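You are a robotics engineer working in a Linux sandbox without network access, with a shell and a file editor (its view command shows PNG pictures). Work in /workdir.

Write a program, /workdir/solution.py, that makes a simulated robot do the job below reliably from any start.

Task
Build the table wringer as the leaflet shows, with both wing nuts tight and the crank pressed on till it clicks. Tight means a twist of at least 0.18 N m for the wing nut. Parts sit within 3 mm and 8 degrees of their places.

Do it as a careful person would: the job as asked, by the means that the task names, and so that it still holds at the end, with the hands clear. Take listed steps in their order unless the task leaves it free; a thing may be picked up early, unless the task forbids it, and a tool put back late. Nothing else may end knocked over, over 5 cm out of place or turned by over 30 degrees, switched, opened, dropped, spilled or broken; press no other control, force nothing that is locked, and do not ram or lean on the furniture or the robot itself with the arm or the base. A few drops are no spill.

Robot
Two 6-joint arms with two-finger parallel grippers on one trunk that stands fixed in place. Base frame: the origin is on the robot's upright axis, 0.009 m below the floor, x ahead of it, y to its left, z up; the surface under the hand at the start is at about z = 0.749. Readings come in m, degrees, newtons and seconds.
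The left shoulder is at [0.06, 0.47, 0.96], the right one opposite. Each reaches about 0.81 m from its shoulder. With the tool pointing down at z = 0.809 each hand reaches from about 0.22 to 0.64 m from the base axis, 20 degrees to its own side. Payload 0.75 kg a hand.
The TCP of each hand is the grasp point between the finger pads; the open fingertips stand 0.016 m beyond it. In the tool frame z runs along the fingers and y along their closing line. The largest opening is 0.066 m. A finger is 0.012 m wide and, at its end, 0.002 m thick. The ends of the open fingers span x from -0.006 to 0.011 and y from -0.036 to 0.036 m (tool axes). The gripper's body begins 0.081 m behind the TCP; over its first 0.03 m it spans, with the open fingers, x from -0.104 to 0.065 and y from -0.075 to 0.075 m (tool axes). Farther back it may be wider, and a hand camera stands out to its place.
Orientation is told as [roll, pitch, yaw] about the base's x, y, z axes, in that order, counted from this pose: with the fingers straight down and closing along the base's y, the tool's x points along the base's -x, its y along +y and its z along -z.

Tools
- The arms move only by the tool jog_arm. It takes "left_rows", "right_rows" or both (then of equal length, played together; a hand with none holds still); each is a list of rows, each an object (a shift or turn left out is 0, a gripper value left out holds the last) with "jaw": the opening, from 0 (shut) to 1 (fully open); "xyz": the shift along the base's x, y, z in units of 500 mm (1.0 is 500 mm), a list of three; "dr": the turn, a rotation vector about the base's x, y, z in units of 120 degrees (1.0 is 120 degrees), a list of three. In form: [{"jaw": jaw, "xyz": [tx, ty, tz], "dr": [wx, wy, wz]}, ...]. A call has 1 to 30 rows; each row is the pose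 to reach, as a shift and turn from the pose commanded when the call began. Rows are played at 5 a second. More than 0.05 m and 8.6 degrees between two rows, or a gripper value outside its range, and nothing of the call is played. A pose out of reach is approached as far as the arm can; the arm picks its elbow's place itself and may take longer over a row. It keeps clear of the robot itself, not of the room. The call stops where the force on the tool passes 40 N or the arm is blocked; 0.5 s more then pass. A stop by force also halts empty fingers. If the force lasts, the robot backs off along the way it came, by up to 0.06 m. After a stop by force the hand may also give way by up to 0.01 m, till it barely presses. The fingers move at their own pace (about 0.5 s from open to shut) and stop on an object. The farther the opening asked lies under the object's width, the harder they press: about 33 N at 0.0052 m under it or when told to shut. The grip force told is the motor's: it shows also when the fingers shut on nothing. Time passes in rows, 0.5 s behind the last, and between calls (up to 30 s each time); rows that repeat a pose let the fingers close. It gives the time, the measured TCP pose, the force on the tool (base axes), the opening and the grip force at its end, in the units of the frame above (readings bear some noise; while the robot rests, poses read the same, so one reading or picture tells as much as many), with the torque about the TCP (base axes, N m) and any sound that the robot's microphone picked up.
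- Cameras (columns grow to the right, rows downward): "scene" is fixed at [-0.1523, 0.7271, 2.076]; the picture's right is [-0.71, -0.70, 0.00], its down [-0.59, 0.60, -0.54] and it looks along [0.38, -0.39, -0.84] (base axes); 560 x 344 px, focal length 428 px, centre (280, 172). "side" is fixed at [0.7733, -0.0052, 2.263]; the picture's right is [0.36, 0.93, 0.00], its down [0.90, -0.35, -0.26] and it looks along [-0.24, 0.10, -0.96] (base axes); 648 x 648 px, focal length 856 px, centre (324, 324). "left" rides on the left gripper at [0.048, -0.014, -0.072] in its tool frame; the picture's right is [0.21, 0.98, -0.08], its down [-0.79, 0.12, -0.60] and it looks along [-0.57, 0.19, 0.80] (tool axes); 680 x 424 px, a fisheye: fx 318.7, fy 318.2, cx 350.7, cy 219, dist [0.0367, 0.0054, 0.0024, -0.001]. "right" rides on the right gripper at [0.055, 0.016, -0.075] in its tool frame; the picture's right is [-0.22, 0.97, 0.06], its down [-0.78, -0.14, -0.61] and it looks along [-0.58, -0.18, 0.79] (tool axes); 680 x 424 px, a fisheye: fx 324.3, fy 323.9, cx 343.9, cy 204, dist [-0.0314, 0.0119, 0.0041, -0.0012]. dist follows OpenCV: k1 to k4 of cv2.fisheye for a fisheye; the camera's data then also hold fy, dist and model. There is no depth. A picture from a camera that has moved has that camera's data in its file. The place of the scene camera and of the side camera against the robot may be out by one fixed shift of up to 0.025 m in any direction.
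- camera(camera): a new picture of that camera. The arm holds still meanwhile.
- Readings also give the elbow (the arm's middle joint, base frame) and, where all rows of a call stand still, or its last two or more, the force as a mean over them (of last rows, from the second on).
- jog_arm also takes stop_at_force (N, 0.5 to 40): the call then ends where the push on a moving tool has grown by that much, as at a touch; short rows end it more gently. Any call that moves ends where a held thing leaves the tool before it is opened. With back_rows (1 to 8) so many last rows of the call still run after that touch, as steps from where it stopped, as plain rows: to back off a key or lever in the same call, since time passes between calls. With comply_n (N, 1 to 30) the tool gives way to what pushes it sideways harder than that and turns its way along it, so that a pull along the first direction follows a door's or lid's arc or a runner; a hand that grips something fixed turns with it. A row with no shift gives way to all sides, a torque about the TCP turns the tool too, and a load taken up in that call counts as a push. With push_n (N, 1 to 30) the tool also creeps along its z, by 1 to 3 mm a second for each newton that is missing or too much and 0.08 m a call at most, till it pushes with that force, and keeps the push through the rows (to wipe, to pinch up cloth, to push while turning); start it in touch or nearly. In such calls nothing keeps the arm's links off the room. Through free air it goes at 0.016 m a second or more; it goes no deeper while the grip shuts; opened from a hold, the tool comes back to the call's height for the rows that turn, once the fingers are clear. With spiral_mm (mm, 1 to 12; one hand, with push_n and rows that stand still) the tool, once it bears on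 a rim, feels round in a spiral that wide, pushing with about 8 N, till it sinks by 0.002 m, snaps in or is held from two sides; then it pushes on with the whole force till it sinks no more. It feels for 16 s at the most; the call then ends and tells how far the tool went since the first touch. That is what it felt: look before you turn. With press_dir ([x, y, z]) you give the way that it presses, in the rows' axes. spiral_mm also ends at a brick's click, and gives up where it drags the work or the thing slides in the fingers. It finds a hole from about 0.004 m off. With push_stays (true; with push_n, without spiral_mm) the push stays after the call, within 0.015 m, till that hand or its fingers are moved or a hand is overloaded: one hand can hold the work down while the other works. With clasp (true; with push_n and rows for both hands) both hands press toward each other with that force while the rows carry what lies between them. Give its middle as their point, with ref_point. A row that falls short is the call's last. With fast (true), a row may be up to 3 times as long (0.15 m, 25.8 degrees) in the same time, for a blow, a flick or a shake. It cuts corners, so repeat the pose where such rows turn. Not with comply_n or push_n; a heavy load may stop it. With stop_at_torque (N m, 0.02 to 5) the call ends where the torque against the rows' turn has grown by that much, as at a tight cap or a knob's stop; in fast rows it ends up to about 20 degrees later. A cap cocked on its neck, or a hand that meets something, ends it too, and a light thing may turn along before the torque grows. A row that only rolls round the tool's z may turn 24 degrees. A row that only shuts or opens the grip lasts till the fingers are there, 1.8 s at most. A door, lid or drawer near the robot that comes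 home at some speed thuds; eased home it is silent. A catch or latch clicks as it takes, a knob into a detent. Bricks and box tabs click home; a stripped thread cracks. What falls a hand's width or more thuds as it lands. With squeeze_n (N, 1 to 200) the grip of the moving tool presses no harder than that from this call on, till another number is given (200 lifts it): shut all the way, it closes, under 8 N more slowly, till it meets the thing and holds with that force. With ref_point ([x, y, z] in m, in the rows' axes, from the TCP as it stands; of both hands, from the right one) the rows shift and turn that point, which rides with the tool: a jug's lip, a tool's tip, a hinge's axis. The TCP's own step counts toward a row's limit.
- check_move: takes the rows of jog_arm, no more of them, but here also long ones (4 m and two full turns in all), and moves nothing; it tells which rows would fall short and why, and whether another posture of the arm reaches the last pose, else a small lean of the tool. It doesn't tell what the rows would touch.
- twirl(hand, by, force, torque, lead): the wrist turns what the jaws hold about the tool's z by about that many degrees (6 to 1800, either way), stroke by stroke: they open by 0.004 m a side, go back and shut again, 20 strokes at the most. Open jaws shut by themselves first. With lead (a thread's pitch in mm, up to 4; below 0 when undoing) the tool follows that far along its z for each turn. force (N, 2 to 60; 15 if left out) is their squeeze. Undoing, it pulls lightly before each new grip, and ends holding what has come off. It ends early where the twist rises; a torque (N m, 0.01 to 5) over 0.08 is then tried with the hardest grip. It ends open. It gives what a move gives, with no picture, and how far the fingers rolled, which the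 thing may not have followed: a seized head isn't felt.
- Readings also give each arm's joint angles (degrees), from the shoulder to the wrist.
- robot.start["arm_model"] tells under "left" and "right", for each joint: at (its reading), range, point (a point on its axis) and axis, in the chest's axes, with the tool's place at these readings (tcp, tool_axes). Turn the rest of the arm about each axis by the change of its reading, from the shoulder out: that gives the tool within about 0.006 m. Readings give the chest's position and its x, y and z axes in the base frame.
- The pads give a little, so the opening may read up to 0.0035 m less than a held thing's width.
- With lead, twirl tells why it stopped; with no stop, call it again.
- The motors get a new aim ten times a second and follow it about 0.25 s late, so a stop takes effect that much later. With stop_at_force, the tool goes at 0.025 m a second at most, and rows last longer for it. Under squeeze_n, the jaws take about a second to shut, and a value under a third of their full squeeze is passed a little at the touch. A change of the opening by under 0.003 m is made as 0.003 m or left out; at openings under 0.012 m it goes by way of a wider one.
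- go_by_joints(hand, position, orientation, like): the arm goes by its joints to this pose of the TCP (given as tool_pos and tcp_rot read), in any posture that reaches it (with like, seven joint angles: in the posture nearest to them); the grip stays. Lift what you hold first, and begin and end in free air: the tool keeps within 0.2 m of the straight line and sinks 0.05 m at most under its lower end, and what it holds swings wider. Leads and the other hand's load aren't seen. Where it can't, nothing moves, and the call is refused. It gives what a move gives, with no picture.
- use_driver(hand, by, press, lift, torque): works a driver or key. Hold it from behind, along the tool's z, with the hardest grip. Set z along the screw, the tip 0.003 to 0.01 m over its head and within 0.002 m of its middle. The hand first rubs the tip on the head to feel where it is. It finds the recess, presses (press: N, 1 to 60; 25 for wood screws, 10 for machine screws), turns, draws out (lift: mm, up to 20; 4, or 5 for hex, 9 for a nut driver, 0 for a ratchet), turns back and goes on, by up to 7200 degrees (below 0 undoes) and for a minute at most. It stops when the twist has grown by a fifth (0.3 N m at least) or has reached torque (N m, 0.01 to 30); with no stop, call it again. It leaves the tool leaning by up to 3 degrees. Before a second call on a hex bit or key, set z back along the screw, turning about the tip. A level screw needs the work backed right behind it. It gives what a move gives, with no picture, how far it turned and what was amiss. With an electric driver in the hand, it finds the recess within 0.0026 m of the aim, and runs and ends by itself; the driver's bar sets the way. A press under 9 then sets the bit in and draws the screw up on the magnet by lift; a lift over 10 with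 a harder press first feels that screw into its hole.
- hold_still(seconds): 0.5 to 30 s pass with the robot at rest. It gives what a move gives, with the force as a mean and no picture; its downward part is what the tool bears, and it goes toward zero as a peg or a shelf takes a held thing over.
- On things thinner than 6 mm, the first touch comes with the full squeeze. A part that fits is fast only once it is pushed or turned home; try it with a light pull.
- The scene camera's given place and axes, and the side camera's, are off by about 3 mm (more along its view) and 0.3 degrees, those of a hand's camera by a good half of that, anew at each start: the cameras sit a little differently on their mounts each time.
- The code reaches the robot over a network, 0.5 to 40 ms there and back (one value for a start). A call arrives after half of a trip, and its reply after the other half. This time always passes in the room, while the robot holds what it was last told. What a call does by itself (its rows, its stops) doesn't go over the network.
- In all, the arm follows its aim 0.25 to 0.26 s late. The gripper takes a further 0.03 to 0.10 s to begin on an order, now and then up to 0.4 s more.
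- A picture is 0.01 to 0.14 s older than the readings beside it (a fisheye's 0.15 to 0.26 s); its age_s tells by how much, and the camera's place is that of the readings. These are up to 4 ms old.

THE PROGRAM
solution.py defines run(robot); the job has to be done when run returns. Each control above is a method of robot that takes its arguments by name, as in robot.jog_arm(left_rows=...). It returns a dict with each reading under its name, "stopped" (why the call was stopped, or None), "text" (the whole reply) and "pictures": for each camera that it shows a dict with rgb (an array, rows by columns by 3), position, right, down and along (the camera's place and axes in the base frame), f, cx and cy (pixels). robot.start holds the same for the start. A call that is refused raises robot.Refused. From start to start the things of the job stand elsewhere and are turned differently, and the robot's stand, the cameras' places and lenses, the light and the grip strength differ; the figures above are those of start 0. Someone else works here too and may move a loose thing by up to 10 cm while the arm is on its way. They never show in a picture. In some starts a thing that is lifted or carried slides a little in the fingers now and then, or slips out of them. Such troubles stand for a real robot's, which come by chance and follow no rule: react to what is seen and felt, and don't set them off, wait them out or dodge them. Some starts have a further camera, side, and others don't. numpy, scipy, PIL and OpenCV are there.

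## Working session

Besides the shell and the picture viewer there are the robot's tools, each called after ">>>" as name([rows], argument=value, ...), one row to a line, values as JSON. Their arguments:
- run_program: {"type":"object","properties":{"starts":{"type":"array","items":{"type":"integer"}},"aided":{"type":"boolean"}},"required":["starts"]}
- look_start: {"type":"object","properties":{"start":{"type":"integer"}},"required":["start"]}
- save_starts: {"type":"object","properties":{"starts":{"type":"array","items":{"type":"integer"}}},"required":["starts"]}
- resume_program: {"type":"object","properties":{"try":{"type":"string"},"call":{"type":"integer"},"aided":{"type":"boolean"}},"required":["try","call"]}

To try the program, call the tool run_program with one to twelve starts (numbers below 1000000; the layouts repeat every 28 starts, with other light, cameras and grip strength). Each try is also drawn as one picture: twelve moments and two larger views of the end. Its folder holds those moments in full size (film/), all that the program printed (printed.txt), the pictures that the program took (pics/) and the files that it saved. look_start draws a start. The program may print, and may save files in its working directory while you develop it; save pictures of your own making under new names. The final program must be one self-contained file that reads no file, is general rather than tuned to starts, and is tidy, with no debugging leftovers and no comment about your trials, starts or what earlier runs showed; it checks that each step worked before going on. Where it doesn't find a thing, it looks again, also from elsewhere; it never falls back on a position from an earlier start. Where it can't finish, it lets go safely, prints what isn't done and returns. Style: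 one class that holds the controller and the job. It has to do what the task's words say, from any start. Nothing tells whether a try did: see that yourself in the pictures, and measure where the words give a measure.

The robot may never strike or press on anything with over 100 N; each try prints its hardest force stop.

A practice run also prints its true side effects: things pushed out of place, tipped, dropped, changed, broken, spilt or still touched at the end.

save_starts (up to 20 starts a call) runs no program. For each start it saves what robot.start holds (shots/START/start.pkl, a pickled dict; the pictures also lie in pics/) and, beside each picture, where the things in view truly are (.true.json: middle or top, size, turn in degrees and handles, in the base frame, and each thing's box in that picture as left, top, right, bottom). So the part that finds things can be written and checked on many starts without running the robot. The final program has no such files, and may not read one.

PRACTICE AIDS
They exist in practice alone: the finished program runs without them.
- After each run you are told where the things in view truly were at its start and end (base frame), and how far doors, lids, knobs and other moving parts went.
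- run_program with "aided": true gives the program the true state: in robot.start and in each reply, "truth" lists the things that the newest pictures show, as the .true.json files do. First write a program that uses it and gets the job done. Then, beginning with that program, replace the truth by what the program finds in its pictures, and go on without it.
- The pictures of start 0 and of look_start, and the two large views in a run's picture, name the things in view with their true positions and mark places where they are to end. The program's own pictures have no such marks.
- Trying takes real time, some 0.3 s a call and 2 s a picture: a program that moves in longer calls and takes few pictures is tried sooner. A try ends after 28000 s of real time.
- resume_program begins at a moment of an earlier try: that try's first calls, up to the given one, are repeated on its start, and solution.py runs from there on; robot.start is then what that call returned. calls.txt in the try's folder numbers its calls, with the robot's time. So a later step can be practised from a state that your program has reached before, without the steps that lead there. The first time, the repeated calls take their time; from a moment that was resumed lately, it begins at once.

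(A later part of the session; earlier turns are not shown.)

```bash
cd /workdir; cat src/k_fasten.py src/l_job.py
```

```text
    # ------------------------------------------------------------ nuts and crank

    def turn(self, arm, nut, grip, *angles, free=False):
        """Rolls the tool clockwise about a nut's axis; gives the twist that it then exerts."""
        self.line(arm, *nut @ rz(-np.array(angles, float)) @ grip, pace=0.07, free=free)
        return -read_tool(self.reply, arm.name)[:3, 2] @ self.reply[arm.name + "_moment"]

    def check_wings(self, arm, misses):
        """Makes sure that a nut is held upright, and by the very tips of its wings."""
        if arm.hold[2, 2] > -np.cos(np.radians(13)) or arm.grip.width - arm.width > (2.8 + misses / 3) * MM:
            raise Setback("it sits askew in the fingers")

    def feel_for_stud(self, arm, base, seat, entry):
        """Sets a nut down here and there round its stud; gives the pose that it is pressed towards.

        That is where it has sunk on, or else where it got deepest.
        """
        drift, tried = np.zeros(2), []
        for aside in (0, 0), (0, 0), *ring(1.4, 6), None:
            aim = min(tried, key=lambda one: one[0])[1] if aside is None else shift(*aside - drift) @ seat
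            off = self.lower(arm, base, aim, entry + 0.003, entry - 0.008, pace=0.004)
            if off[2] < 0.0045:
                break
            drift, tried = drift + (off[:2] - drift) / (len(tried) + 1.5), [*tried, (off[2], aim)]
        return base @ shift(z=entry - 0.008) @ aim

    def start_nut(self, arm, seat):
        """Turns a nut, held by the tips of its wings, onto its stud until it bears a pull."""
        lined_up, entry, _ = np.array(STAGES["wing nut"]) * self.scale * MM
        misses = sum(nut.failures for nut in self.named("wing nut") if not nut.seated) - 1
        self.check_wings(arm, misses)
        seats = seat @ rz(np.arange(0, 360, 5))
        seat = seats[np.abs(solve(arm, self.frame.pose @ seats @ inv(arm.hold))[:, 5] + 155).argmin()]
        aim = shift(*rz(152 * misses)[:2, 0] * MM * (misses > 2)) @ seat
        self.travel(arm, self.frame.pose @ shift(z=lined_up + 0.012) @ aim @ inv(arm.hold))
        base, grip = self.line_up(arm, shift(z=lined_up) @ aim), inv(arm.hold)
        self.check_wings(arm, misses)
        angles = np.arange(0, 311, 10)
        free = leeway(solve(arm, base @ shift(z=entry + 0.004) @ aim @ rz(-angles) @ grip)) > -3
        most = angles[np.cumprod(free) > 0].max(initial=0)
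        if most < 240:
            raise Setback("the wrist cannot turn it far enough")
        self.turn(arm, self.feel_for_stud(arm, base, aim, entry), grip, most / 3, most * 2 / 3, most)
        resting = arm.tool
        self.line(arm, shift(z=0.01) @ resting, pace=0.006, free=False)
        base = self.see_frame(self.check_load(arm))
        off = gap(arm.load.pose, base @ seat)
        self.trace("pulltest %.1f" % (gap(arm.tool, resting)[2] * 1e3), None, arm.load, misfit("wing nut", inv(base) @ arm.load.pose, shift(z=entry) @ seat))
        if off[2] > entry + 0.001 or norm(off[:2]) > 0.0045:
            raise Setback("its thread does not catch")
        self.line(arm, resting, pace=0.006, free=False)
        self.leave_at(arm, shift(z=THREAD) @ self.frame.pose @ seat)

    def tighten(self, nut):
        """Runs a nut down by its boss; where that slips, the fingers' edges drive its wings."""
        arm, opening = self.arms["left"], nut.kind.grips[0].opening
        seat, grip = seat_of("wing nut", nut.end, self.scale), shift(z=0.0095) @ DOWN @ inv(TIP)
        height = max(gap(nut.pose, self.frame.pose @ seat)[2], 0)
        seat = seat @ rz(solve(arm, self.frame.pose @ seat @ grip)[5])   # its angles are the wrist's
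        self.travel(arm, shift(z=height + 0.03) @ self.frame.pose @ seat @ grip, opening)
        view = self.look(arm)
        seat = self.see_frame(view) @ seat
        seat = level(seat, seat[2, 3])
        priors = [expect(nut.kind.form, seat @ shift(z=height) @ rz(yaw), (1, 1, 2, 0.3, 0.3, 8))
                  for yaw in range(0, 180, 20)]
        found = max((track(view, prior, self.bodies(nut), 300) for prior in priors), key=lambda f: f.score)
        self.trace("nut", view, nut, found)
        if found.score < 0.2:
            self.lose(nut)
            raise Setback("it is not on its stud")
        roll, twist = wrap(heading(seat[:3, 0]) - heading(found.pose[:3, 0]) + 150, 180) - 60, 0
        self.turn(arm, seat @ shift(z=height + 0.03), grip, roll, free=True)
        for _ in range(22):
            axis = seat @ shift(z=height)
            self.turn(arm, axis, grip, (arm.joints[5] + roll) / 2, roll, free=True)
            self.settle(arm, axis @ rz(-roll) @ grip, 2, 1)
            self.set_jaws(arm, 0)
            self.trace("boss w%.1f" % (arm.width * 1e3), None, nut, gap(arm.tool, seat @ rz(-roll) @ grip))
            if not 0.008 <= arm.width < 0.02:
                raise Setback("the fingers missed its boss")
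            twist = 0
            while twist < TIGHT and roll < (60 if twist < SNUG else 152):
                roll += 45 if twist < SNUG else 8
                twist = max(twist, self.turn(arm, axis, grip, roll))
                self.trace("twist %.2f" % twist, None, nut, gap(arm.tool, axis @ rz(-roll) @ grip))
            self.set_jaws(arm, opening)
            nut.pose = axis @ rz(90 - roll + 38 * (twist >= TIGHT))
            if twist >= TIGHT:
                break
            roll -= 180 if twist < SNUG else 195
            height = max(height - PITCH / 2, 0)
        self.withdraw(arm, back=0.04)
        if twist < TIGHT:
            raise Setback("it does not get tight")
        return True

    def feel_for_shaft(self, arm, base, seat):
        """Rubs the hub lightly across the shaft's end, this way and that, until it has slid on."""
        def place():
            return gap(inv(base) @ arm.tool @ arm.hold, seat)[:3]

        centre, offset, drag, idle = np.zeros(2), np.zeros(2), 1.0, 0
        for way in rz(152 * np.arange(45))[:, :2, 0]:
            before, reach = place(), min(0.5 + 0.7 * idle, 3 + 0.1 * idle) * MM
            self.trace("feel %.1f d%.1f" % (reach * 1e3, drag), None, arm.load, gap(inv(base) @ arm.tool @ arm.hold, seat))
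            pose = base @ shift(before[0], *(centre + offset + reach * way)) @ seat @ inv(arm.hold)
            force = [-2.5 - 0.12 * idle - 1.5 * (before[0] < 15 * MM), *(min(drag, idle / 2) * way)]
            patience = np.interp(before[0] / MM, [3, 7, 9], [-1, 3, 20])
            if idle > patience or self.push(arm, pose, base[:3, :3] @ force, 6):
                break
            lag, idle = centre + reach * way - place()[1:], idle + 1
            offset, drag = offset + 0.15 * lag, np.clip(drag + 0.15 * lag @ way / MM, 0, 2.5)
            if before[0] - place()[0] > MM and place()[0] < 20 * MM * self.scale:
                centre = centre + min(0.1 + 0.2 * idle, 0.7) * (place()[1:] - centre)
                offset, idle = offset / 2, 0
        return place()[0] < 8 * MM

    def slip_crank_on(self, arm, seat):
        """Slides the crank's hub onto the shaft, up to its catch."""
        self.snapped, base = False, self.frame.pose
        lined_up, entry, _ = np.array(STAGES["crank"]) * self.scale * MM
        self.travel(arm, base @ shift(lined_up, 0, 0.015) @ seat @ inv(arm.hold))
        for _ in range(3):
            for ahead in (22, 16, 12, 8, 4, 0):   # small steps, from which the joints' sag is learnt
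                tool = base @ shift(entry + ahead * MM) @ seat @ inv(arm.hold)
                self.line(arm, tool, pace=0.006, free=ahead > 0)
                if ahead in (22, 12):
                    base = self.see_frame(self.check_load(arm), 2, 0.5)
            if (self.feel_for_shaft(arm, base, seat) and self.check_load(arm)
                    and self.feel_for_shaft(arm, base, seat)):   # once more, in case it slid in the fingers
                depth = gap(inv(base) @ arm.tool @ arm.hold, seat)[0]
                self.ease_off_crank(arm, -base[:3, 0])
                self.expect_rollers(min(depth - 2 * MM, 0))
                return self.leave_at(arm, self.frame.pose @ shift(depth) @ seat_of("crank", 1, self.scale))
            self.line(arm, shift(*base[:3, 0] * 0.03) @ arm.tool, pace=0.008)
        raise Setback("it does not go on")

    def ease_off_crank(self, arm, inward):
        """Lets go with a finger braking the hub, so that the handle sinks without shaking it off."""
        resting, width, side = arm.tool, arm.width, np.copysign(1, -arm.tool[2, 1])
        self.set_jaws(arm, 0, 4)
        for room in (0.002, 0.004, 0.006):
            self.push(arm, resting @ shift(y=side * room), 7 * side * resting[:3, 1] + inward)
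            self.set_jaws(arm, width + 2 * room)
            self.trace("feel open", None, arm.load, gap(arm.tool, resting))
        self.push(arm, resting, inward, 50)
        self.trace("feel eased", None, arm.load, gap(arm.tool, resting))

    def press_crank(self, crank):
        """Sees to it that the crank has clicked home."""
        if not self.snapped:
            error, hub = self.seat_error(crank), HUB_END * self.scale * MM
            start, goal = hub + error[0], (125 * self.scale + 61) * MM
            if start > goal + MM:
                self.prod(1, start, goal, AXIS, droop=0.022 * max(error[4], 0))
            self.clamp_crank()
        if not self.snapped:   # pushed to their stop, the rollers leave it no room to click
            self.persist(self.centre_rollers, tries=2)
        if not self.snapped:
            raise Setback("it does not click home")
        return True

    def clamp_crank(self):
        """Squeezes the crank's hub towards the cheek, with the inner finger holding the shaft."""
        arm, paths = self.arms["left"], clamp_paths(self.scale)
        easiest = effort(arm, self.frame.pose @ paths, OPEN, self.surroundings(), 0).max(1).argmin()
        side, path = SIDES[easiest], paths[easiest]
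        self.travel(arm, self.frame.pose @ path[0], OPEN)
        base = self.see_frame(self.look(arm))
        for tool in base @ path[1:4]:
            self.line(arm, tool, pace=0.005)
        for tool, lean in zip(base @ path[4:], (0, 2.5, 2)):   # it feels its way along the cheek
            stopped = self.push(arm, tool, lean * base[:3, 0], 6)
            astride = not stopped and norm(gap(arm.tool, tool)[:2]) < 0.007
            self.trace("clamp at", None, self.frame, gap(inv(base) @ arm.tool, inv(base) @ tool))
            if not astride:
                break
        else:
            self.push(arm, base @ path[-1], base[:3, :3] @ [0, 6 * side, -24])
            self.set_jaws(arm, 0)
            self.trace("clamp shut %.1f" % (arm.width * 1e3), None, self.frame, gap(inv(base) @ arm.tool, path[-1]))
            if not self.snapped:   # let go at once, the catch would throw the crank off
                self.set_jaws(arm, 0, 2)
            self.set_jaws(arm, OPEN)
            self.push(arm, tool, base[:3, 0])
            self.expect_rollers(-5 * MM)
        self.push(arm, base @ path[5], base[:3, 0] * astride, 6)
        self.line(arm, *base @ path[[3, 0]], pace=0.01)
        if not astride:
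            raise Setback("the fingers do not get astride its hub")

    def expect_rollers(self, offset):
        """Notes how far along the rollers have slid together, and with them a crank that is on."""
        for thing in self.things:
            name = thing.kind.name
            if name in ("cream roller", "grey roller", "crank") and thing.placed:
                thing.pose = self.frame.pose @ shift(offset) @ seat_of(name, 1, self.scale)

    def centre_rollers(self):
        """Pushes the worse of the rollers back by its shaft's end; tells whether both then sit.

        For each end it learns how much farther than meant the fingers push it.
        """
        rollers, meant = [self.named(name)[0] for name in ("cream roller", "grey roller")], None
        for allowed in np.linspace(1.4, 2.2, 5) * MM:
            offs = [self.seat_error(roller)[0] for roller in rollers]
            if meant:
                end, upper, short = meant
                self.overshoots[end, upper] += np.clip(0.8 * (short - end * offs[upper]), -MM, 2 * MM)
            upper = np.abs(offs).argmax()
            if abs(offs[upper]) < (2.2 * MM if abs(np.mean(offs)) < 0.6 * MM else allowed):
                return True
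            end, x = int(np.sign(offs[upper])), 156 if upper or offs[0] < 0 else HUB_END
            short = min(0.45 * np.ptp(offs), 1.5 * MM)   # it draws the other one along
            meant, early = (end, upper, short), np.clip(self.overshoots[end, upper], -2 * MM, 4 * MM)
            home = x * self.scale * MM + early
            self.prod(end, home + abs(offs[upper]), home + short, AXIS + 40 * upper)
            self.expect_rollers(0.2 * np.mean(offs))
        return False

    def prod(self, end, start, goal, height, droop=0.0):
        """Pushes what stands out at an end of the wringer from one x to another, by the fingertips."""
        arm, way = self.arms["left"], np.array([-end, 0, 0])
        tools = rz(90 - 90 * end) @ shift(goal, 0, height * self.scale * MM) @ PRODS
        ahead = shift(end * (start - goal), 0, -droop)
        ends = self.frame.pose @ np.array([SAME, shift(*-way * 0.016) @ ahead])[:, None] @ tools
        ground = self.surroundings(*self.named("crank") * int(height > 100))
        costs = effort(arm, ends, 0, ground, 0).max(0) - 3 * tools[:, :3, 2] @ way
        if np.isinf(costs.min()):
            raise Setback("no finger can reach its end")
        tool = tools[costs.argmin()]
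        self.travel(arm, ends[1, costs.argmin()] @ shift(z=-0.06), OPEN)
        base = self.see_frame(self.look(arm), 2, 0.5)
        self.set_jaws(arm, 0)
        for back in (0.016, 0.01, 0.006, 0.003, 0):
            self.line(arm, base @ ahead @ shift(*-way * back) @ tool, pace=0.006, free=back > 0.004)
        self.shove(arm, base @ tool, base[:3, :3] @ way, 24)
        self.trace("prod %.1f" % ((start - goal) * 1e3), None, self.frame, gap(inv(base) @ arm.tool, tool))
        clear = base @ ahead @ shift(*-way * 0.008) @ tool
        self.line(arm, clear, clear @ shift(z=-0.06), pace=0.012)

    # ------------------------------------------------------------ the job

    def persist(self, step, *args, tries=26):
        """Repeats a step until it tells that it is done, getting over setbacks on the way."""
        why = "it takes too many attempts"
        for _ in range(tries):
            try:
                if self.frame_astray:
                    self.find_frame_again()
                if step(*args):
                    return
            except (Setback, self.robot.Refused, np.linalg.LinAlgError) as setback:
                why, self.setbacks = str(setback), self.setbacks + 1
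                self.trace("setback", None, None, why)
                print(f"Setback: {why}.")
                self.recover()
        raise Setback(why)

    def clear_away(self, thing):
        """Takes a part one leg on out of the way; tells whether no more can be done for that."""
        if thing.pose is None:
            self.search_again(thing)
        leg = self.next_leg(thing)
        if leg is NO_WAY or leg.stop is not None and norm((leg.stop - thing.pose)[:3, 3]) < 0.012:
            return True
        self.advance(thing, leg)
        return leg.lifts

    def clear_all(self, things, swept, reserved):
        """Moves parts off some reserved bodies as far as it can; the frame is to pass the swept poses."""
        self.swept, self.reserved = swept, reserved
        for thing in things:
            with suppress(Setback):
                self.persist(self.clear_away, thing, tries=4)
        self.swept, self.reserved = [], []

    def make_way(self, thing, cost):
        """Clears away the loose parts that make a part's next leg so costly; tells if there are any."""
        others = [other for other in self.loose() if other is not thing]
        leg, form = self.next_leg(thing, *others), thing.kind.form
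        stops = [] if leg.stop is None else [leg.stop, leg.settled]
        areas = [(corners_of(thing), 0.05), *((apply(stop, form.corners), 0.025) for stop in stops)]
        others = [other for other in others if leg.cost < cost - 20 and any(
            berth(apply(other.pose, sketch(other.kind.form)), area).min() < room for area, room in areas)]
        self.clear_all(others, [self.frame.pose], [(form, shift(*aside) @ pose) for aside in ring(25, 6)
                                                   for pose in (thing.pose, *stops)])
        return len(others) > 0

    def draw_frame_near(self):
        """Slides the frame towards where the left hand can work on it upright, clearing its way."""
        pulls = self.next_pulls()[1]
        path = [self.frame.pose, *(pose for pull in pulls for pose in pull.poses)]
        for swept in (path, path[:11], path[:5]):   # where room is short, the way is cleared bit by bit
            self.clear_all(self.in_the_way(swept, swept is path), swept,
                           [(self.frame.kind.form, pose) for pose in swept[::-2]])
            if not self.in_the_way(swept, False):
                break
        if pulls:
            self.pull_frame(Record(end=pulls[0].end, poses=swept[1:11]))
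            self.trace("pulled", None, self.frame, gap(self.frame.pose, swept[1:11][-1]))
        return not pulls

    def check_seat(self, thing):
        """Tells whether a part sits as it should; a roller is first slid to the middle."""
        error = self.seat_error(thing)
        for _ in range(4):
            if "roller" in thing.kind.name and abs(error[0]) > 1.3 * MM and error[2] < 3 * MM:
                self.slide_roller(thing, -error[0])
                error = self.seat_error(thing)
        if thing.kind.name == "cream roller" and not self.tell_ends(thing, [], 0.2):
            return False
        return sits(thing.kind, error / np.interp(thing.failures, [3, 8], [1, 1.5]))

    def fit_part(self, name, end):
        """Takes a part one step on; tells whether it is then fast in its place."""
        thing = min((thing for thing in self.named(name) if not thing.seated),
                    key=lambda thing: (not thing.placed, thing.failures // 2))
        thing.end, thing.failures = end, thing.failures + 1
        if thing.pose is None:
            self.search_again(thing)
        if not thing.placed:
            leg = self.next_leg(thing)
            if leg.cost > 40 and thing.failures % 3 == 1 and self.make_way(thing, leg.cost):
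                leg = self.next_leg(thing)
            if leg is NO_WAY:
                self.lose(thing)   # it may lie otherwise than was thought
                raise Setback("no hand can get at it")
            self.advance(thing, leg)
        if thing.placed:
            finish = {"wing nut": self.tighten, "crank": self.press_crank}.get(name, self.check_seat)
            thing.placed = thing.seated = finish(thing)
            if not thing.seated:
                raise Setback("it does not sit right")
        thing.failures -= 1
        return thing.seated

    def build(self):
        """Takes the steps in their order, tells what is left undone, and parks the hands."""
        steps = [("finding the parts", self.map_table), ("placing the frame", self.draw_frame_near),
                 ("measuring the frame", self.study_frame)]
        kinds = make_kinds(1.0)
        steps += [(name, self.fit_part, name, end) for name in STAGES for end in SIDES[:kinds[name].count]]
        steps.append(("centring the rollers", self.centre_rollers))
        try:
            while steps:
                self.trace("step", None, None, steps[0])
                self.setbacks = 0
                self.persist(*steps[0][1:])
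                print(f"Done: {steps.pop(0)[0]}.")
            print("The wringer is built.")
        except Setback as setback:
            print(f"Stopped at {steps[0][0]}: {setback}. Not done:", ", ".join(step[0] for step in steps))
        with suppress(Setback):
            self.persist(self.park, tries=3)

    def park(self):
        self.take_turn(None)
        return True
```

```bash
cd /workdir; cat src/j_handle.py src/i_plan.py
```

```text
    # ------------------------------------------------------------ handling

    def set_jaws(self, arm, opening, squeeze=200):
        rows = [{"jaw": float(np.clip(opening / OPEN, 0, 1))}] * (2 if squeeze == 200 else 5)
        self.note(self.robot.jog_arm(**{arm.name + "_rows": rows}, squeeze_n=squeeze))
        if self.reply["stopped"]:
            self.lose_step(arm)

    def withdraw(self, arm, back=0.0, up=0.0):
        """Draws the tool back and up, as far as the arm reaches."""
        away = way_off(arm, arm.tool, self.ground(arm.load))
        goal = raised(arm, solve(arm, shift(*away * back) @ arm.tool), up or 1e-6)
        self.follow(arm, paced(arm.name, np.linspace(arm.aim, goal, 9), 0.02))

    def grasp(self, leg, thing):
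        """Closes in on a part, looking at it twice on the way, and shuts the fingers on it."""
        arm, grip, planned = leg.arm, leg.twin @ leg.grip.pose, thing.pose
        wide = min(leg.grip.opening + 0.02, OPEN) if thing.kind.small else OPEN
        away = way_off(arm, thing.pose @ grip, self.ground(thing))
        self.travel(arm, shift(*away * 0.07) @ thing.pose @ grip, wide)
        shown = self.see_lying(self.look(arm), thing)
        if norm(gap(thing.pose @ grip, planned @ grip) / [0.02, 0.02, 0.02, 0.3, 0.3, 0.3]) > 1:
            raise Setback("it has moved")
        self.line(arm, shift(*away * 0.032) @ thing.pose @ grip, pace=0.02, opening=leg.grip.opening)
        view = self.look(arm)
        found = track(view, lying(thing.kind, thing.pose, 2, 2), self.bodies(thing), 600)
        self.trace("lying", view, thing, found)
        if found.score < min(0.14 * thing.kind.clarity, shown / 2) or found.weakest < 0.05:
            raise Setback("it has just moved")
        thing.pose = found.pose
        self.settle(arm, shift(*away * 0.032) @ thing.pose @ grip, 3, 1)
        if self.line(arm, thing.pose @ grip, pace=0.015, free=False):
            raise Setback("the fingers ran into something")
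        error = gap(thing.pose @ grip, arm.tool)[:3]
        if norm(error * [1, 1, 0.7]) > 1.3 * MM:
            self.line(arm, shift(*np.clip(0.8 * error, -2 * MM, 2 * MM)) @ thing.pose @ grip, free=False)
        self.trace("grasp", None, thing, gap(arm.tool, thing.pose @ grip))
        self.set_jaws(arm, 0, 20 if thing.kind.name == "buffer" else 200)
        arm.load, arm.grip, arm.taken_at = thing, leg.grip, arm.tool
        aside = (inv(arm.tool) @ thing.pose @ grip)[:3, 3] * [1, 0, 1]
        arm.hold = shift(*aside) @ inv(leg.grip.pose)

    def lift(self, arm):
        """Raises the load; one that is too heavy there is drawn towards the shoulder until it rises."""
        start, thing, rest = arm.tool, arm.load, self.named("rest")[0]
        if payload(arm.joints) > 1.2 * thing.kind.weight:
            return self.withdraw(arm, up=0.045)
        inward = unit((SHOULDER[arm.name] - start[:3, 3])[:2])
        for way in (0, 0.012, 0.025, 0.035, 0.045):
            for farther in (0.008, -0.003):   # going back a little frees it from what it rubs on
                self.line(arm, shift(*(way + farther) * inward, 0.045) @ start, pace=0.012, free=False)
            self.trace("lift %.1f/%.1f" % (payload(arm.joints), thing.kind.weight), None, thing, gap(arm.tool, start))
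            if gap(arm.tool, start)[2] > 0.026 and payload(arm.joints) > 1.1 * thing.kind.weight:
                break
        drawn, cradle = shift(*gap(arm.tool, start)[:2]), corners_of(rest)
        along = [t for t in self.things if t.pose is not None and berth(middle(t), cradle) < 0]
        for other in along if berth(middle(thing), cradle) < 0 else [thing]:
            other.pose = drawn @ other.pose
        if gap(arm.tool, start)[2] < 0.02:
            self.line(arm, drawn @ start, pace=0.012, free=False)
            self.release(arm)
            raise Setback("it is too heavy at that reach")

    def check_load(self, arm):
        """Makes sure that the part is still held, and gives the view that shows how."""
        self.trace("width", None, arm.load, [arm.width - arm.grip.width, 0, 0, 0, 0, 0])
        if not -0.008 < arm.width - arm.grip.width < 0.005:
            raise Setback("it is not held as it should be")
        view = self.look(arm)
        self.see_load(arm, view)
        return view

    def release(self, arm):
        self.set_jaws(arm, max(arm.grip.opening, arm.width + 0.008))
        arm.load = None
        self.withdraw(arm, back=0.04)

    def put_down(self, arm, pose, settled, checked=True):
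        """Lets go of the load at a pose on the table; settled is how it then comes to lie."""
        self.travel(arm, shift(z=0.025) @ pose @ inv(arm.hold))
        if checked:
            self.check_load(arm)
        self.settle(arm, shift(z=0.012) @ pose @ inv(arm.hold), 2, 1)
        self.line(arm, shift(z=-0.002) @ pose @ inv(arm.hold), pace=0.008, free=False)
        if gap(arm.tool @ arm.hold, pose)[2] > 0.002:
            self.line(arm, shift(z=-0.005) @ pose @ inv(arm.hold), free=False)
        self.trace("down", None, arm.load, gap(arm.tool @ arm.hold, pose))
        way = gap(settled, pose)[:2]
        if norm(way) > 0.05:   # where it is too heavy to carry, it is slid
            self.line(arm, shift(*way, 0.002) @ pose @ inv(arm.hold), pace=0.012, free=False)
            reached = gap(arm.tool @ arm.hold, pose)[:2]
            self.push(arm, shift(*reached, -0.002) @ pose @ inv(arm.hold), np.zeros(3))
            settled = shift(*gap(arm.tool @ arm.hold, settled)[:2]) @ settled
            self.trace("slid", None, arm.load, gap(arm.tool @ arm.hold, shift(*way) @ pose))
        arm.load.pose, arm.load.grudges = settled, 0
        self.release(arm)

    def set_aside(self, arm):
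        """Puts the load down at a handy place, however it is held; at a pinch, tilted as it was taken."""
        thing, kind, taken = arm.load, arm.load.kind, arm.taken_at @ arm.hold
        stops, ground = self.stops_for(thing, 4), self.ground(thing)
        yaws = np.arange(0, 360 * kind.small, 60)
        tilted = shift(*stops.poses[:, :2, 3].T)[:, None] @ rz(yaws) @ shift(*-taken[:2, 3], 0.002) @ taken
        poses = np.concatenate([stops.poses[:, None] @ kind.twins, tilted], 1)
        places = poses[..., :2, 3]
        retaking = grip_efforts(self.arms.values(), kind, stops.poses, ground).min((0, 1, 3))
        costs = (effort(arm, shift(z=0.003) @ poses @ inv(arm.hold), arm.width + 0.01, ground)
                 + (stops.costs + np.minimum(retaking, 30)[stops.settles])[:, None]
                 + np.repeat([0, 25], [len(kind.twins), len(yaws)]) + 5 * norm(places - arm.tool[:2, 3])
                 + 30 * np.maximum(norm(places - SHOULDER[arm.name][:2]) - 0.48, 0)
                 + 4 * (1 - poses[..., 2, :3] @ (arm.tool @ arm.hold)[2, :3]))
        if np.isinf(costs.min(initial=np.inf)):
            raise Setback("there is no room to put it down")
        i, j = np.unravel_index(costs.argmin(), costs.shape)
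        self.put_down(arm, poses[i, j], stops.poses[stops.settles[i]], False)

    def let_down(self, arm):
        """Lowers the load onto what lies below it, clear of the frame if it can, and lets go."""
        thing, frame = arm.load, corners_of(self.frame)
        if berth(arm.tool[:3, 3], frame) < 0.05 < berth(arm.taken_at[:3, 3], frame):
            with suppress(Setback):
                self.travel(arm, shift(z=0.06) @ arm.taken_at)
        thing.pose = arm.tool @ arm.hold
        room = headroom(self.ground(thing), apply(thing.pose, sketch(thing.kind.form)))[0]
        with suppress(Setback):
            self.line(arm, shift(z=-max(room, MM)) @ arm.tool, pace=0.008, free=False)
        self.write_off(arm)
        self.release(arm)

    def recover(self):
        """Frees the working hand after a setback: a part that is still held is put down."""
        arm = self.busy
        for rid_of in (self.back_out, self.set_aside, self.set_aside, self.let_down) if arm else ():
            with suppress(Setback, self.robot.Refused):
                if arm.load and self.note(self.robot.hold_still(seconds=0.5)) and arm.width < 1.2 * MM:
                    self.write_off(arm)
                if not arm.load:
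                    self.set_jaws(arm, arm.width + 0.008)
                    return self.withdraw(arm, back=0.04)
                rid_of(arm)
                if not arm.load:
                    return

    def way_left(self, arm):
        """How far the load is from its seat, if it is in line with it; else infinity."""
        name = arm.load.kind.name
        offset = gap(inv(self.frame.pose) @ arm.tool @ arm.hold, seat_of(name, arm.load.end, self.scale))[:3]
        along, *across = np.roll(offset, int(name != "crank"))
        return along if norm(np.array(across)) < 0.02 and along > -0.03 else np.inf

    def back_out(self, arm):
        """Draws a load that is partly in its place straight out; a nut is left on its stud."""
        thing, left = arm.load, self.way_left(arm)
        lined_up, entry, _ = np.array(STAGES[thing.kind.name]) * self.scale * MM
        if thing.kind.name == "wing nut" and left < entry - 0.003:
            self.write_off(arm)
            self.release(arm)
        elif left < lined_up:
            clear = short_of(thing.kind.name, inv(self.frame.pose) @ arm.tool, lined_up - left + 0.005)
            self.line(arm, self.frame.pose @ clear, pace=0.01, free=False)

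    def write_off(self, arm):
        """The load has left the fingers; over its seat, it may have dropped into place."""
        thing, left = arm.load, self.way_left(arm)
        name, thing.pose, arm.load = thing.kind.name, arm.tool @ arm.hold, None
        if left < STAGES[name][0] * self.scale * MM + 0.02:
            left = {"wing nut": THREAD, "crank": left}.get(name, 0)
            thing.pose = self.frame.pose @ short_of(name, seat_of(name, thing.end, self.scale), left)
            thing.placed = True
        else:
            self.lose(thing)

    def line_up(self, arm, place):
        """Brings the load to a place given in the frame's axes; gives the frame's pose as seen."""
        kind = arm.load.kind
        weights = (0.35, 1.5, 1.5) if kind.name == "crank" else (1, 1, 0.35)
        for last in (False, False, True):
            base = self.see_frame(self.check_load(arm))
            error = misfit(kind.name, inv(base) @ arm.tool @ arm.hold, place)
            self.trace("lineup", None, arm.load, error)
            if last or norm(error * [*weights, 0.04, 0.04, kind.form.radius + 0.02]) < 2.5 * MM:
                return base
            self.settle(arm, base @ place @ inv(arm.hold), 0.7 if kind.name == "crank" else 1.5, 2)

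    def lower(self, arm, base, seat, *heights, pace=0.006):
        """Lowers the load to some heights over its seat; tells by how much it is then off."""
        if self.line(arm, *base @ shift(z=np.array(heights)) @ seat @ inv(arm.hold), pace=pace, free=False):
            raise Setback("it jams")
        error = gap(inv(base) @ arm.tool @ arm.hold, shift(z=heights[-1]) @ seat)
        self.trace("lower %.0f" % (heights[-1] * 1e3), None, arm.load, error)
        return error[:3]

    def insert(self, arm, seat):
        """Lowers the load into the frame, trying in ever wider rings if it lands on top."""
        name = arm.load.kind.name
        lined_up, entry, let_go = np.array(STAGES[name]) * self.scale * MM
        stretch = (1.5, 0.8) if name == "bar" else 1
        self.travel(arm, self.frame.pose @ shift(z=lined_up + 0.012) @ seat @ inv(arm.hold))
        for radius, count in ((0, 0), (1.4, 5), (2.6, 9), (3.8, 11)):
            base = self.line_up(arm, shift(z=lined_up) @ seat)
            for aside in (0, 0), *ring(radius, count)[::5 if "roller" in name else 1] * stretch:
                off = self.lower(arm, base, shift(*aside) @ seat, entry + 0.003, max(entry - 0.009, let_go))
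                if off[2] < 0.005 and self.lower(arm, base, seat, let_go - 0.001, pace=0.012)[2] < 0.006:
                    return self.leave_at(arm, self.frame.pose @ seat)
            self.line(arm, base @ shift(z=lined_up) @ seat @ inv(arm.hold), pace=0.015)
        raise Setback("it does not go in")

    def slip_pan_in(self, arm, seat):
        """Dips a corner of the pan into its pocket, slides it against the rim and levels the pan."""
        side = np.sign((seat @ inv(arm.hold))[1, 3])
        self.travel(arm, self.frame.pose @ shift(z=0.03) @ seat @ inv(arm.hold))
        base = self.line_up(arm, shift(z=0.018) @ seat)
        for x, y, z, tip, turn, along, aside in PAN_PATH:
            if tip > 1 and gap(inv(base) @ arm.tool @ arm.hold, seat)[0] > -4 * MM:
                continue   # it is tipped farther only where it has caught on the rim
            motion = shift(x * MM, side * y * MM, z * MM) @ rz(turn) @ rx(-4 * side * tip) @ ry(1.7 * tip)
            self.push(arm, base @ motion @ seat @ inv(arm.hold), base[:3, :2] @ [along, side * aside], 4)
            self.trace("panpath", None, arm.load, gap(inv(base) @ arm.tool @ arm.hold, seat))
        self.leave_at(arm, self.frame.pose @ seat)

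    def leave_at(self, arm, pose):
        arm.load.pose, arm.load.placed = pose, True
        self.release(arm)

    def seat_error(self, thing):
        """How far a part is seen to lie from its seat, in the frame's axes."""
        kind, base, others = thing.kind, self.frame.pose, self.bodies(thing)
        seat, misses = seat_of(kind.name, thing.end, self.scale), MISSES.get(kind.name, [SAME])
        ends = 0 if kind.small or kind.name == "crank" else 0.1
        slack = SEAT_SLACK.get(kind.name, (2.5 if kind.small else 4, 1.5, 2.5, 1.5, 1.5, 1.5))
        least = (0.13 if thing.seated or thing.failures > 1 else 0.2) * kind.clarity
        views, telling, finds = [], [], []

        def about(pose):
            return expect(kind.form, pose, slack, base, pose[:3, 3])

        for end in 3 * SIDES:
            spot = apply(base @ seat, [end * ends, 0, kind.form.centre[2]])
            view = self.inspect(spot, 0.14 if kind.small else 0.17, [thing], views, ["left"])
            view.pose = base @ inv(self.see_frame(view)) @ view.pose
            views.append(view)
            found = max((track(view, about(pose), others, 300 + 900 // len(misses))
                         for pose in thing.pose @ misses), key=merit)
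            self.trace("seated", view, thing, found)
            if found.score < least or found.count < 30 or found.weakest < 0.1 * kind.clarity:
                continue
            telling, finds = [*telling, view], [*finds, found]
            found = max((fit(telling, about(found.pose), others) for found in finds), key=merit)
            pose = nearest_twin(kind, found.pose, base @ seat)
            if "roller" in kind.name:   # each view tells by itself how far along it lies
                along = np.average([(found.pose - pose)[:3, 3] @ base[:3, 0] for found in finds],
                                   weights=[found.weakest ** 2 for found in finds])
                pose = shift(*along * base[:3, 0]) @ pose
            error = misfit(kind.name, inv(base) @ pose, seat)
            self.trace("SEAT", None, thing, error)
            doubtful = thing.seated or not sits(kind, error)
            if len(finds) >= (2 if ends else 1) * (2 if doubtful else 1):
                break
        else:
            if len(finds) < 2:
                if not thing.seated:
                    self.lose(thing)
                raise Setback("it is not seen at its seat")
        thing.pose = pose
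        return error

    def slide_roller(self, roller, by):
        """Lifts a roller a little and moves it along its axis."""
        efforts = self.seatings(roller, self.frame.pose)[1]
        a, g, t = np.unravel_index(efforts.argmin(), efforts.shape)
        leg = Record(arm=self.arms[HANDS[a]], grip=roller.kind.grips[g], twin=roller.kind.twins[t])
        self.grasp(leg, roller)
        arm, start = leg.arm, leg.arm.tool
        along = shift(*self.frame.pose[:3, 0] * by)
        self.line(arm, shift(z=0.008) @ start, shift(z=0.008) @ along @ start, pace=0.006)
        self.settle(arm, shift(z=0.004) @ along @ start, 1, 3)
        self.line(arm, shift(z=-0.002) @ along @ start, pace=0.006, free=False)
        roller.pose = along @ roller.pose
        self.release(arm)

    def advance(self, thing, leg):
        """Carries a part over one leg of its way."""
        self.trace("leg", None, thing, leg)
        arm = leg.arm
        chosen = [[[arm is other and leg.grip is grip] for grip in thing.kind.grips]
                  for other in self.arms.values()]
        thing.grudges = thing.grudges + 1.5 * np.array(chosen)   # should this grip fail, others get a turn
        self.grasp(leg, thing)
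        if not leg.lifts:
            self.line(arm, leg.stop @ inv(arm.hold), pace=0.012, free=False)
            thing.pose = level(arm.tool @ arm.hold, thing.pose[2, 3])
            return self.release(arm)
        self.lift(arm)
        if leg.grip.width is None:
            if arm.width < 1.2 * MM:
                raise Setback("the fingers missed it")
            return self.set_aside(arm)
        self.check_load(arm)
        if leg.stop is not None:
            return self.put_down(arm, leg.stop, leg.settled)
        seats, efforts = self.seatings(thing, self.frame.pose)
        ways_in = {"pan": self.slip_pan_in, "wing nut": self.start_nut, "crank": self.slip_crank_on}
        ways_in.get(thing.kind.name, self.insert)(arm, seats[efforts[leg.choice].argmin()])

    def pull_frame(self, pull):
        """Takes the frame by a post and slides it along, as far as the fingers keep their hold."""
        arm, frame = self.arms["left"], self.frame
        grips = rz(90 - 90 * pull.end) @ np.array([grip.pose for grip in frame.kind.grips])
        opening, poses = frame.kind.grips[0].opening, np.array([frame.pose, *pull.poses[3::3]])
        costs = (effort(arm, poses[:, None] @ grips, opening, self.ground(frame), 0).max(0)
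                 + np.minimum(effort(arm, frame.pose @ grips, OPEN, self.ground(), 0.06), 20))
        grip = grips[costs.argmin()]
        self.travel(arm, frame.pose @ grip @ shift(z=-0.1), opening + 0.01)
        seen = self.see_frame(self.look(arm), 5, 2)
        self.line(arm, seen @ grip @ shift(z=-0.08), pace=0.02)
        if self.line(arm, seen @ grip, pace=0.025):
            raise Setback("the fingers ran into something")
        self.settle(arm, seen @ grip, 2, 1)
        self.set_jaws(arm, 0)
        frame.pose = level(seen, self.table)
        try:
            self.tow(arm, pull.poses[-1])
        finally:
            self.push(arm, arm.tool, np.zeros(3), 4)
            self.set_jaws(arm, opening + 0.015)
            self.withdraw(arm, back=0.1)
        frame.pose = level(self.see_frame(self.look(arm), 8, 3), self.table)

    def tow(self, arm, end_pose):
        """Draws the held post ever harder towards its goal, swaying it where it is hard to move."""
        frame, grip = self.frame, inv(self.frame.pose) @ arm.tool
        post = (grip @ TIP)[:3, 3]
        start, goal = apply(frame.pose, post)[:2], apply(end_pose, post)[:2]
        way = unit(goal - start)
        force, sway, stops = 7 * way, 0.0, 0
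        for step in range(12 + int(norm(goal - start) / 0.005)):
            here = apply(frame.pose, post)[:2]
            left, walked = (goal - here) @ way, norm((post - (grip @ TIP)[:3, 3]) * [1, 1, 0.7])
            if left < 0.005 or stops > 5 or walked > 0.007 or arm.width < 0.01:
                return
            target = goal - way * max(left - 0.025, 0)
            tool = towed(frame.pose, post, here[None] + 0.008 * way, self.scale, 1)[0, 0] @ grip
            tool[:2, 3] += target - (tool @ TIP)[:2, 3]
            levers, outward = levers_of(arm.name, solve(arm, tool)), unit(here - SHOULDER[arm.name][:2])
            lift = np.clip(payload(arm.joints) - 0.7, 0, 9.5 * self.scale ** 3)
            stopped = bool(self.push(arm, tool, [*(force + SIDES[step % 2] * sway * outward), lift]))
            frame.pose = towed(frame.pose, post, (arm.tool @ TIP)[None, :2, 3], self.scale, 1)[0, 0]
            if step % 3 == 2:
                seen = self.see_frame(self.look(arm), 4, 4)
                frame.pose, post = level(seen, self.table), (inv(seen) @ arm.tool @ TIP)[:3, 3]
            lag = np.append(target - (arm.tool @ TIP)[:2, 3], 0)
            more = 0.7 * np.linalg.solve(levers.T / STIFFNESS @ levers, lag)[:2]
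            self.trace("pull %.0f F%s sw%.0f l%.0f w%.0f walk%s" % (left * 1e3, force, sway, lift, arm.width * 1e3, 1e3 * (post - (grip @ TIP)[:3, 3])), None, frame, gap(arm.tool, tool))
            force += more * min(1, 6 / norm(more))
            force *= min(1, 26 / norm(force)) * (1 - 0.25 * stopped)
            labouring = abs(arm.aim[0] - arm.joints[0]) > 4.5 and lag[:2] @ way > 0.6 * min(left, 0.025)
            sway, stops = np.clip(sway + (5 if labouring and not stopped else -4), 0, 26), stops + stopped

    def study_frame(self):
        """Looks at the frame from all round, to calibrate the left arm where it will work."""
        views, anchor = [], self.frame.pose.copy()
        for end in 3 * SIDES:
            spot = apply(anchor, np.array([end * CHEEK, 0, 130]) * self.scale * MM)
            views.append(self.inspect(spot, 0.2, [self.frame], views[-2::-2], ["left"]))
            self.sightings += self.sight(views[-1], self.frame.kind, self.see_frame(views[-1], 5, 2), anchor)
        self.recalibrate()
        return True

    # ------------------------------------------------------------ planning

    def ground(self, *without, extra=()):
        return relief([*self.bodies(*without), *extra], self.table)

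    def surroundings(self, *also):
        """The relief without the wringer."""
        return self.ground(self.frame, *(thing for thing in self.things if thing.kind.name in STAGES),
                           extra=[(thing.kind.form, thing.pose) for thing in also])

    def seatings(self, thing, frame_pose):
        """The poses in which a part may sit, and the efforts by arm, grip and pose."""
        name = thing.kind.name
        lined_up, _, let_go = np.array(STAGES[name]) * self.scale * MM
        seats = seat_of(name, thing.end, self.scale) @ turns_at_seat(name)
        ground = self.ground(thing, self.frame, extra=[(self.frame.kind.form, frame_pose)])
        efforts = grip_efforts(self.arms.values(), thing.kind, frame_pose @ short_of(name, seats, let_go),
                               ground, 0.01 + (name != "crank") * (lined_up - let_go))
        efforts[:, [not grip.seats for grip in thing.kind.grips]] = np.inf
        if name == "crank":
            before = grip_efforts(self.arms.values(), thing.kind, frame_pose @ shift(lined_up) @ seats,
                                  ground, 0.015)
            efforts = np.maximum(efforts, before) + swing_cost(seats)[:, None]
        return (seats[:, None] @ thing.kind.twins).reshape(-1, 4, 4), efforts.reshape(*efforts.shape[:2], -1)

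    def next_leg(self, thing, *ignoring):
        """Plans a part's way to its seat, or else out of the way while there is a way to be cleared."""
        arms, ground, clearing = list(self.arms.values()), self.ground(thing, *ignoring), len(self.swept) > 0
        goal = self.swept[-1] if clearing else self.frame.pose
        final = self.seatings(thing, goal)[1].min(-1)
        if np.isinf(final.min()) and not clearing:
            raise Setback("no hand can reach its seat")
        thing.pose = shift(z=max(0, self.table - corners_of(thing)[:, 2].min())) @ thing.pose
        tipped = thing.pose[2, :3] @ thing.kind.lies[0][2, :3] < 0.7
        leg = relay(arms, thing, self.stops_for(thing, 4 if tipped else 1, *ignoring),
                    np.minimum(final, 20) if clearing else final, ground,
                    self.ground(thing, *ignoring, extra=[(self.frame.kind.form, goal)]), clearing)
        if np.isfinite(leg.cost):
            return leg
        if not thing.kind.lugs:
            return odd_pinch(arms, thing, ground)
        if clearing and grip_efforts(arms, thing.kind, thing.pose, ground).min() < 30:
            return leg
        return slide_leg(arms, thing, ground, self.plot)

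    def stops_for(self, thing, lies, *ignoring):
        return free_stops(thing.kind, self.ground(thing, *ignoring, extra=self.reserved), self.plot, lies)

    def loose(self):
        """The parts that may be moved out of the way, in the order to move them."""
        parts = [thing for thing in self.things if thing.kind.name in STAGES and thing.pose is not None
                 and not thing.placed and "roller" not in thing.kind.name]
        return sorted(parts, key=lambda thing: (not thing.kind.small, -thing.kind.form.radius))

    def next_pulls(self):
        loose = [thing for thing in self.things if thing.kind.name in STAGES]
        rollers = [thing for thing in loose if "roller" in thing.kind.name]
        fixed = self.ground(self.frame, *(thing for thing in loose if "roller" not in thing.kind.name))
        lanes = np.vstack([lane(self.arms["left"], roller, self.table) for roller in rollers])
        return plan_tow(self.arms["left"], self.frame, self.kinds, self.scale, fixed,
                        self.ground(self.frame), self.plot, lanes)

    def in_the_way(self, swept, for_good):
        """The loose parts that the frame would meet in some poses, or shut in if it ends there for good."""
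        rims, found = apply_each(np.array(swept), self.frame.kind.form.corners[:8]), []
        for thing in self.loose():
            points = apply(thing.pose, sketch(thing.kind.form))
            gaps = [berth(points, rim).min() for rim in rims]
            if min(gaps) < min(0.01, gaps[0] - 0.003) or for_good and gaps[-1] < min(0.03, gaps[0] - 0.003):
                found.append(thing)
            elif for_good and (gaps[-1] < min(0.2, gaps[0]) or not thing.kind.small):
                later = self.ground(thing, self.frame, extra=[(self.frame.kind.form, swept[-1])])
                if grip_efforts(self.arms.values(), thing.kind, thing.pose, later).min() > 7:
                    found.append(thing)
        return found
```

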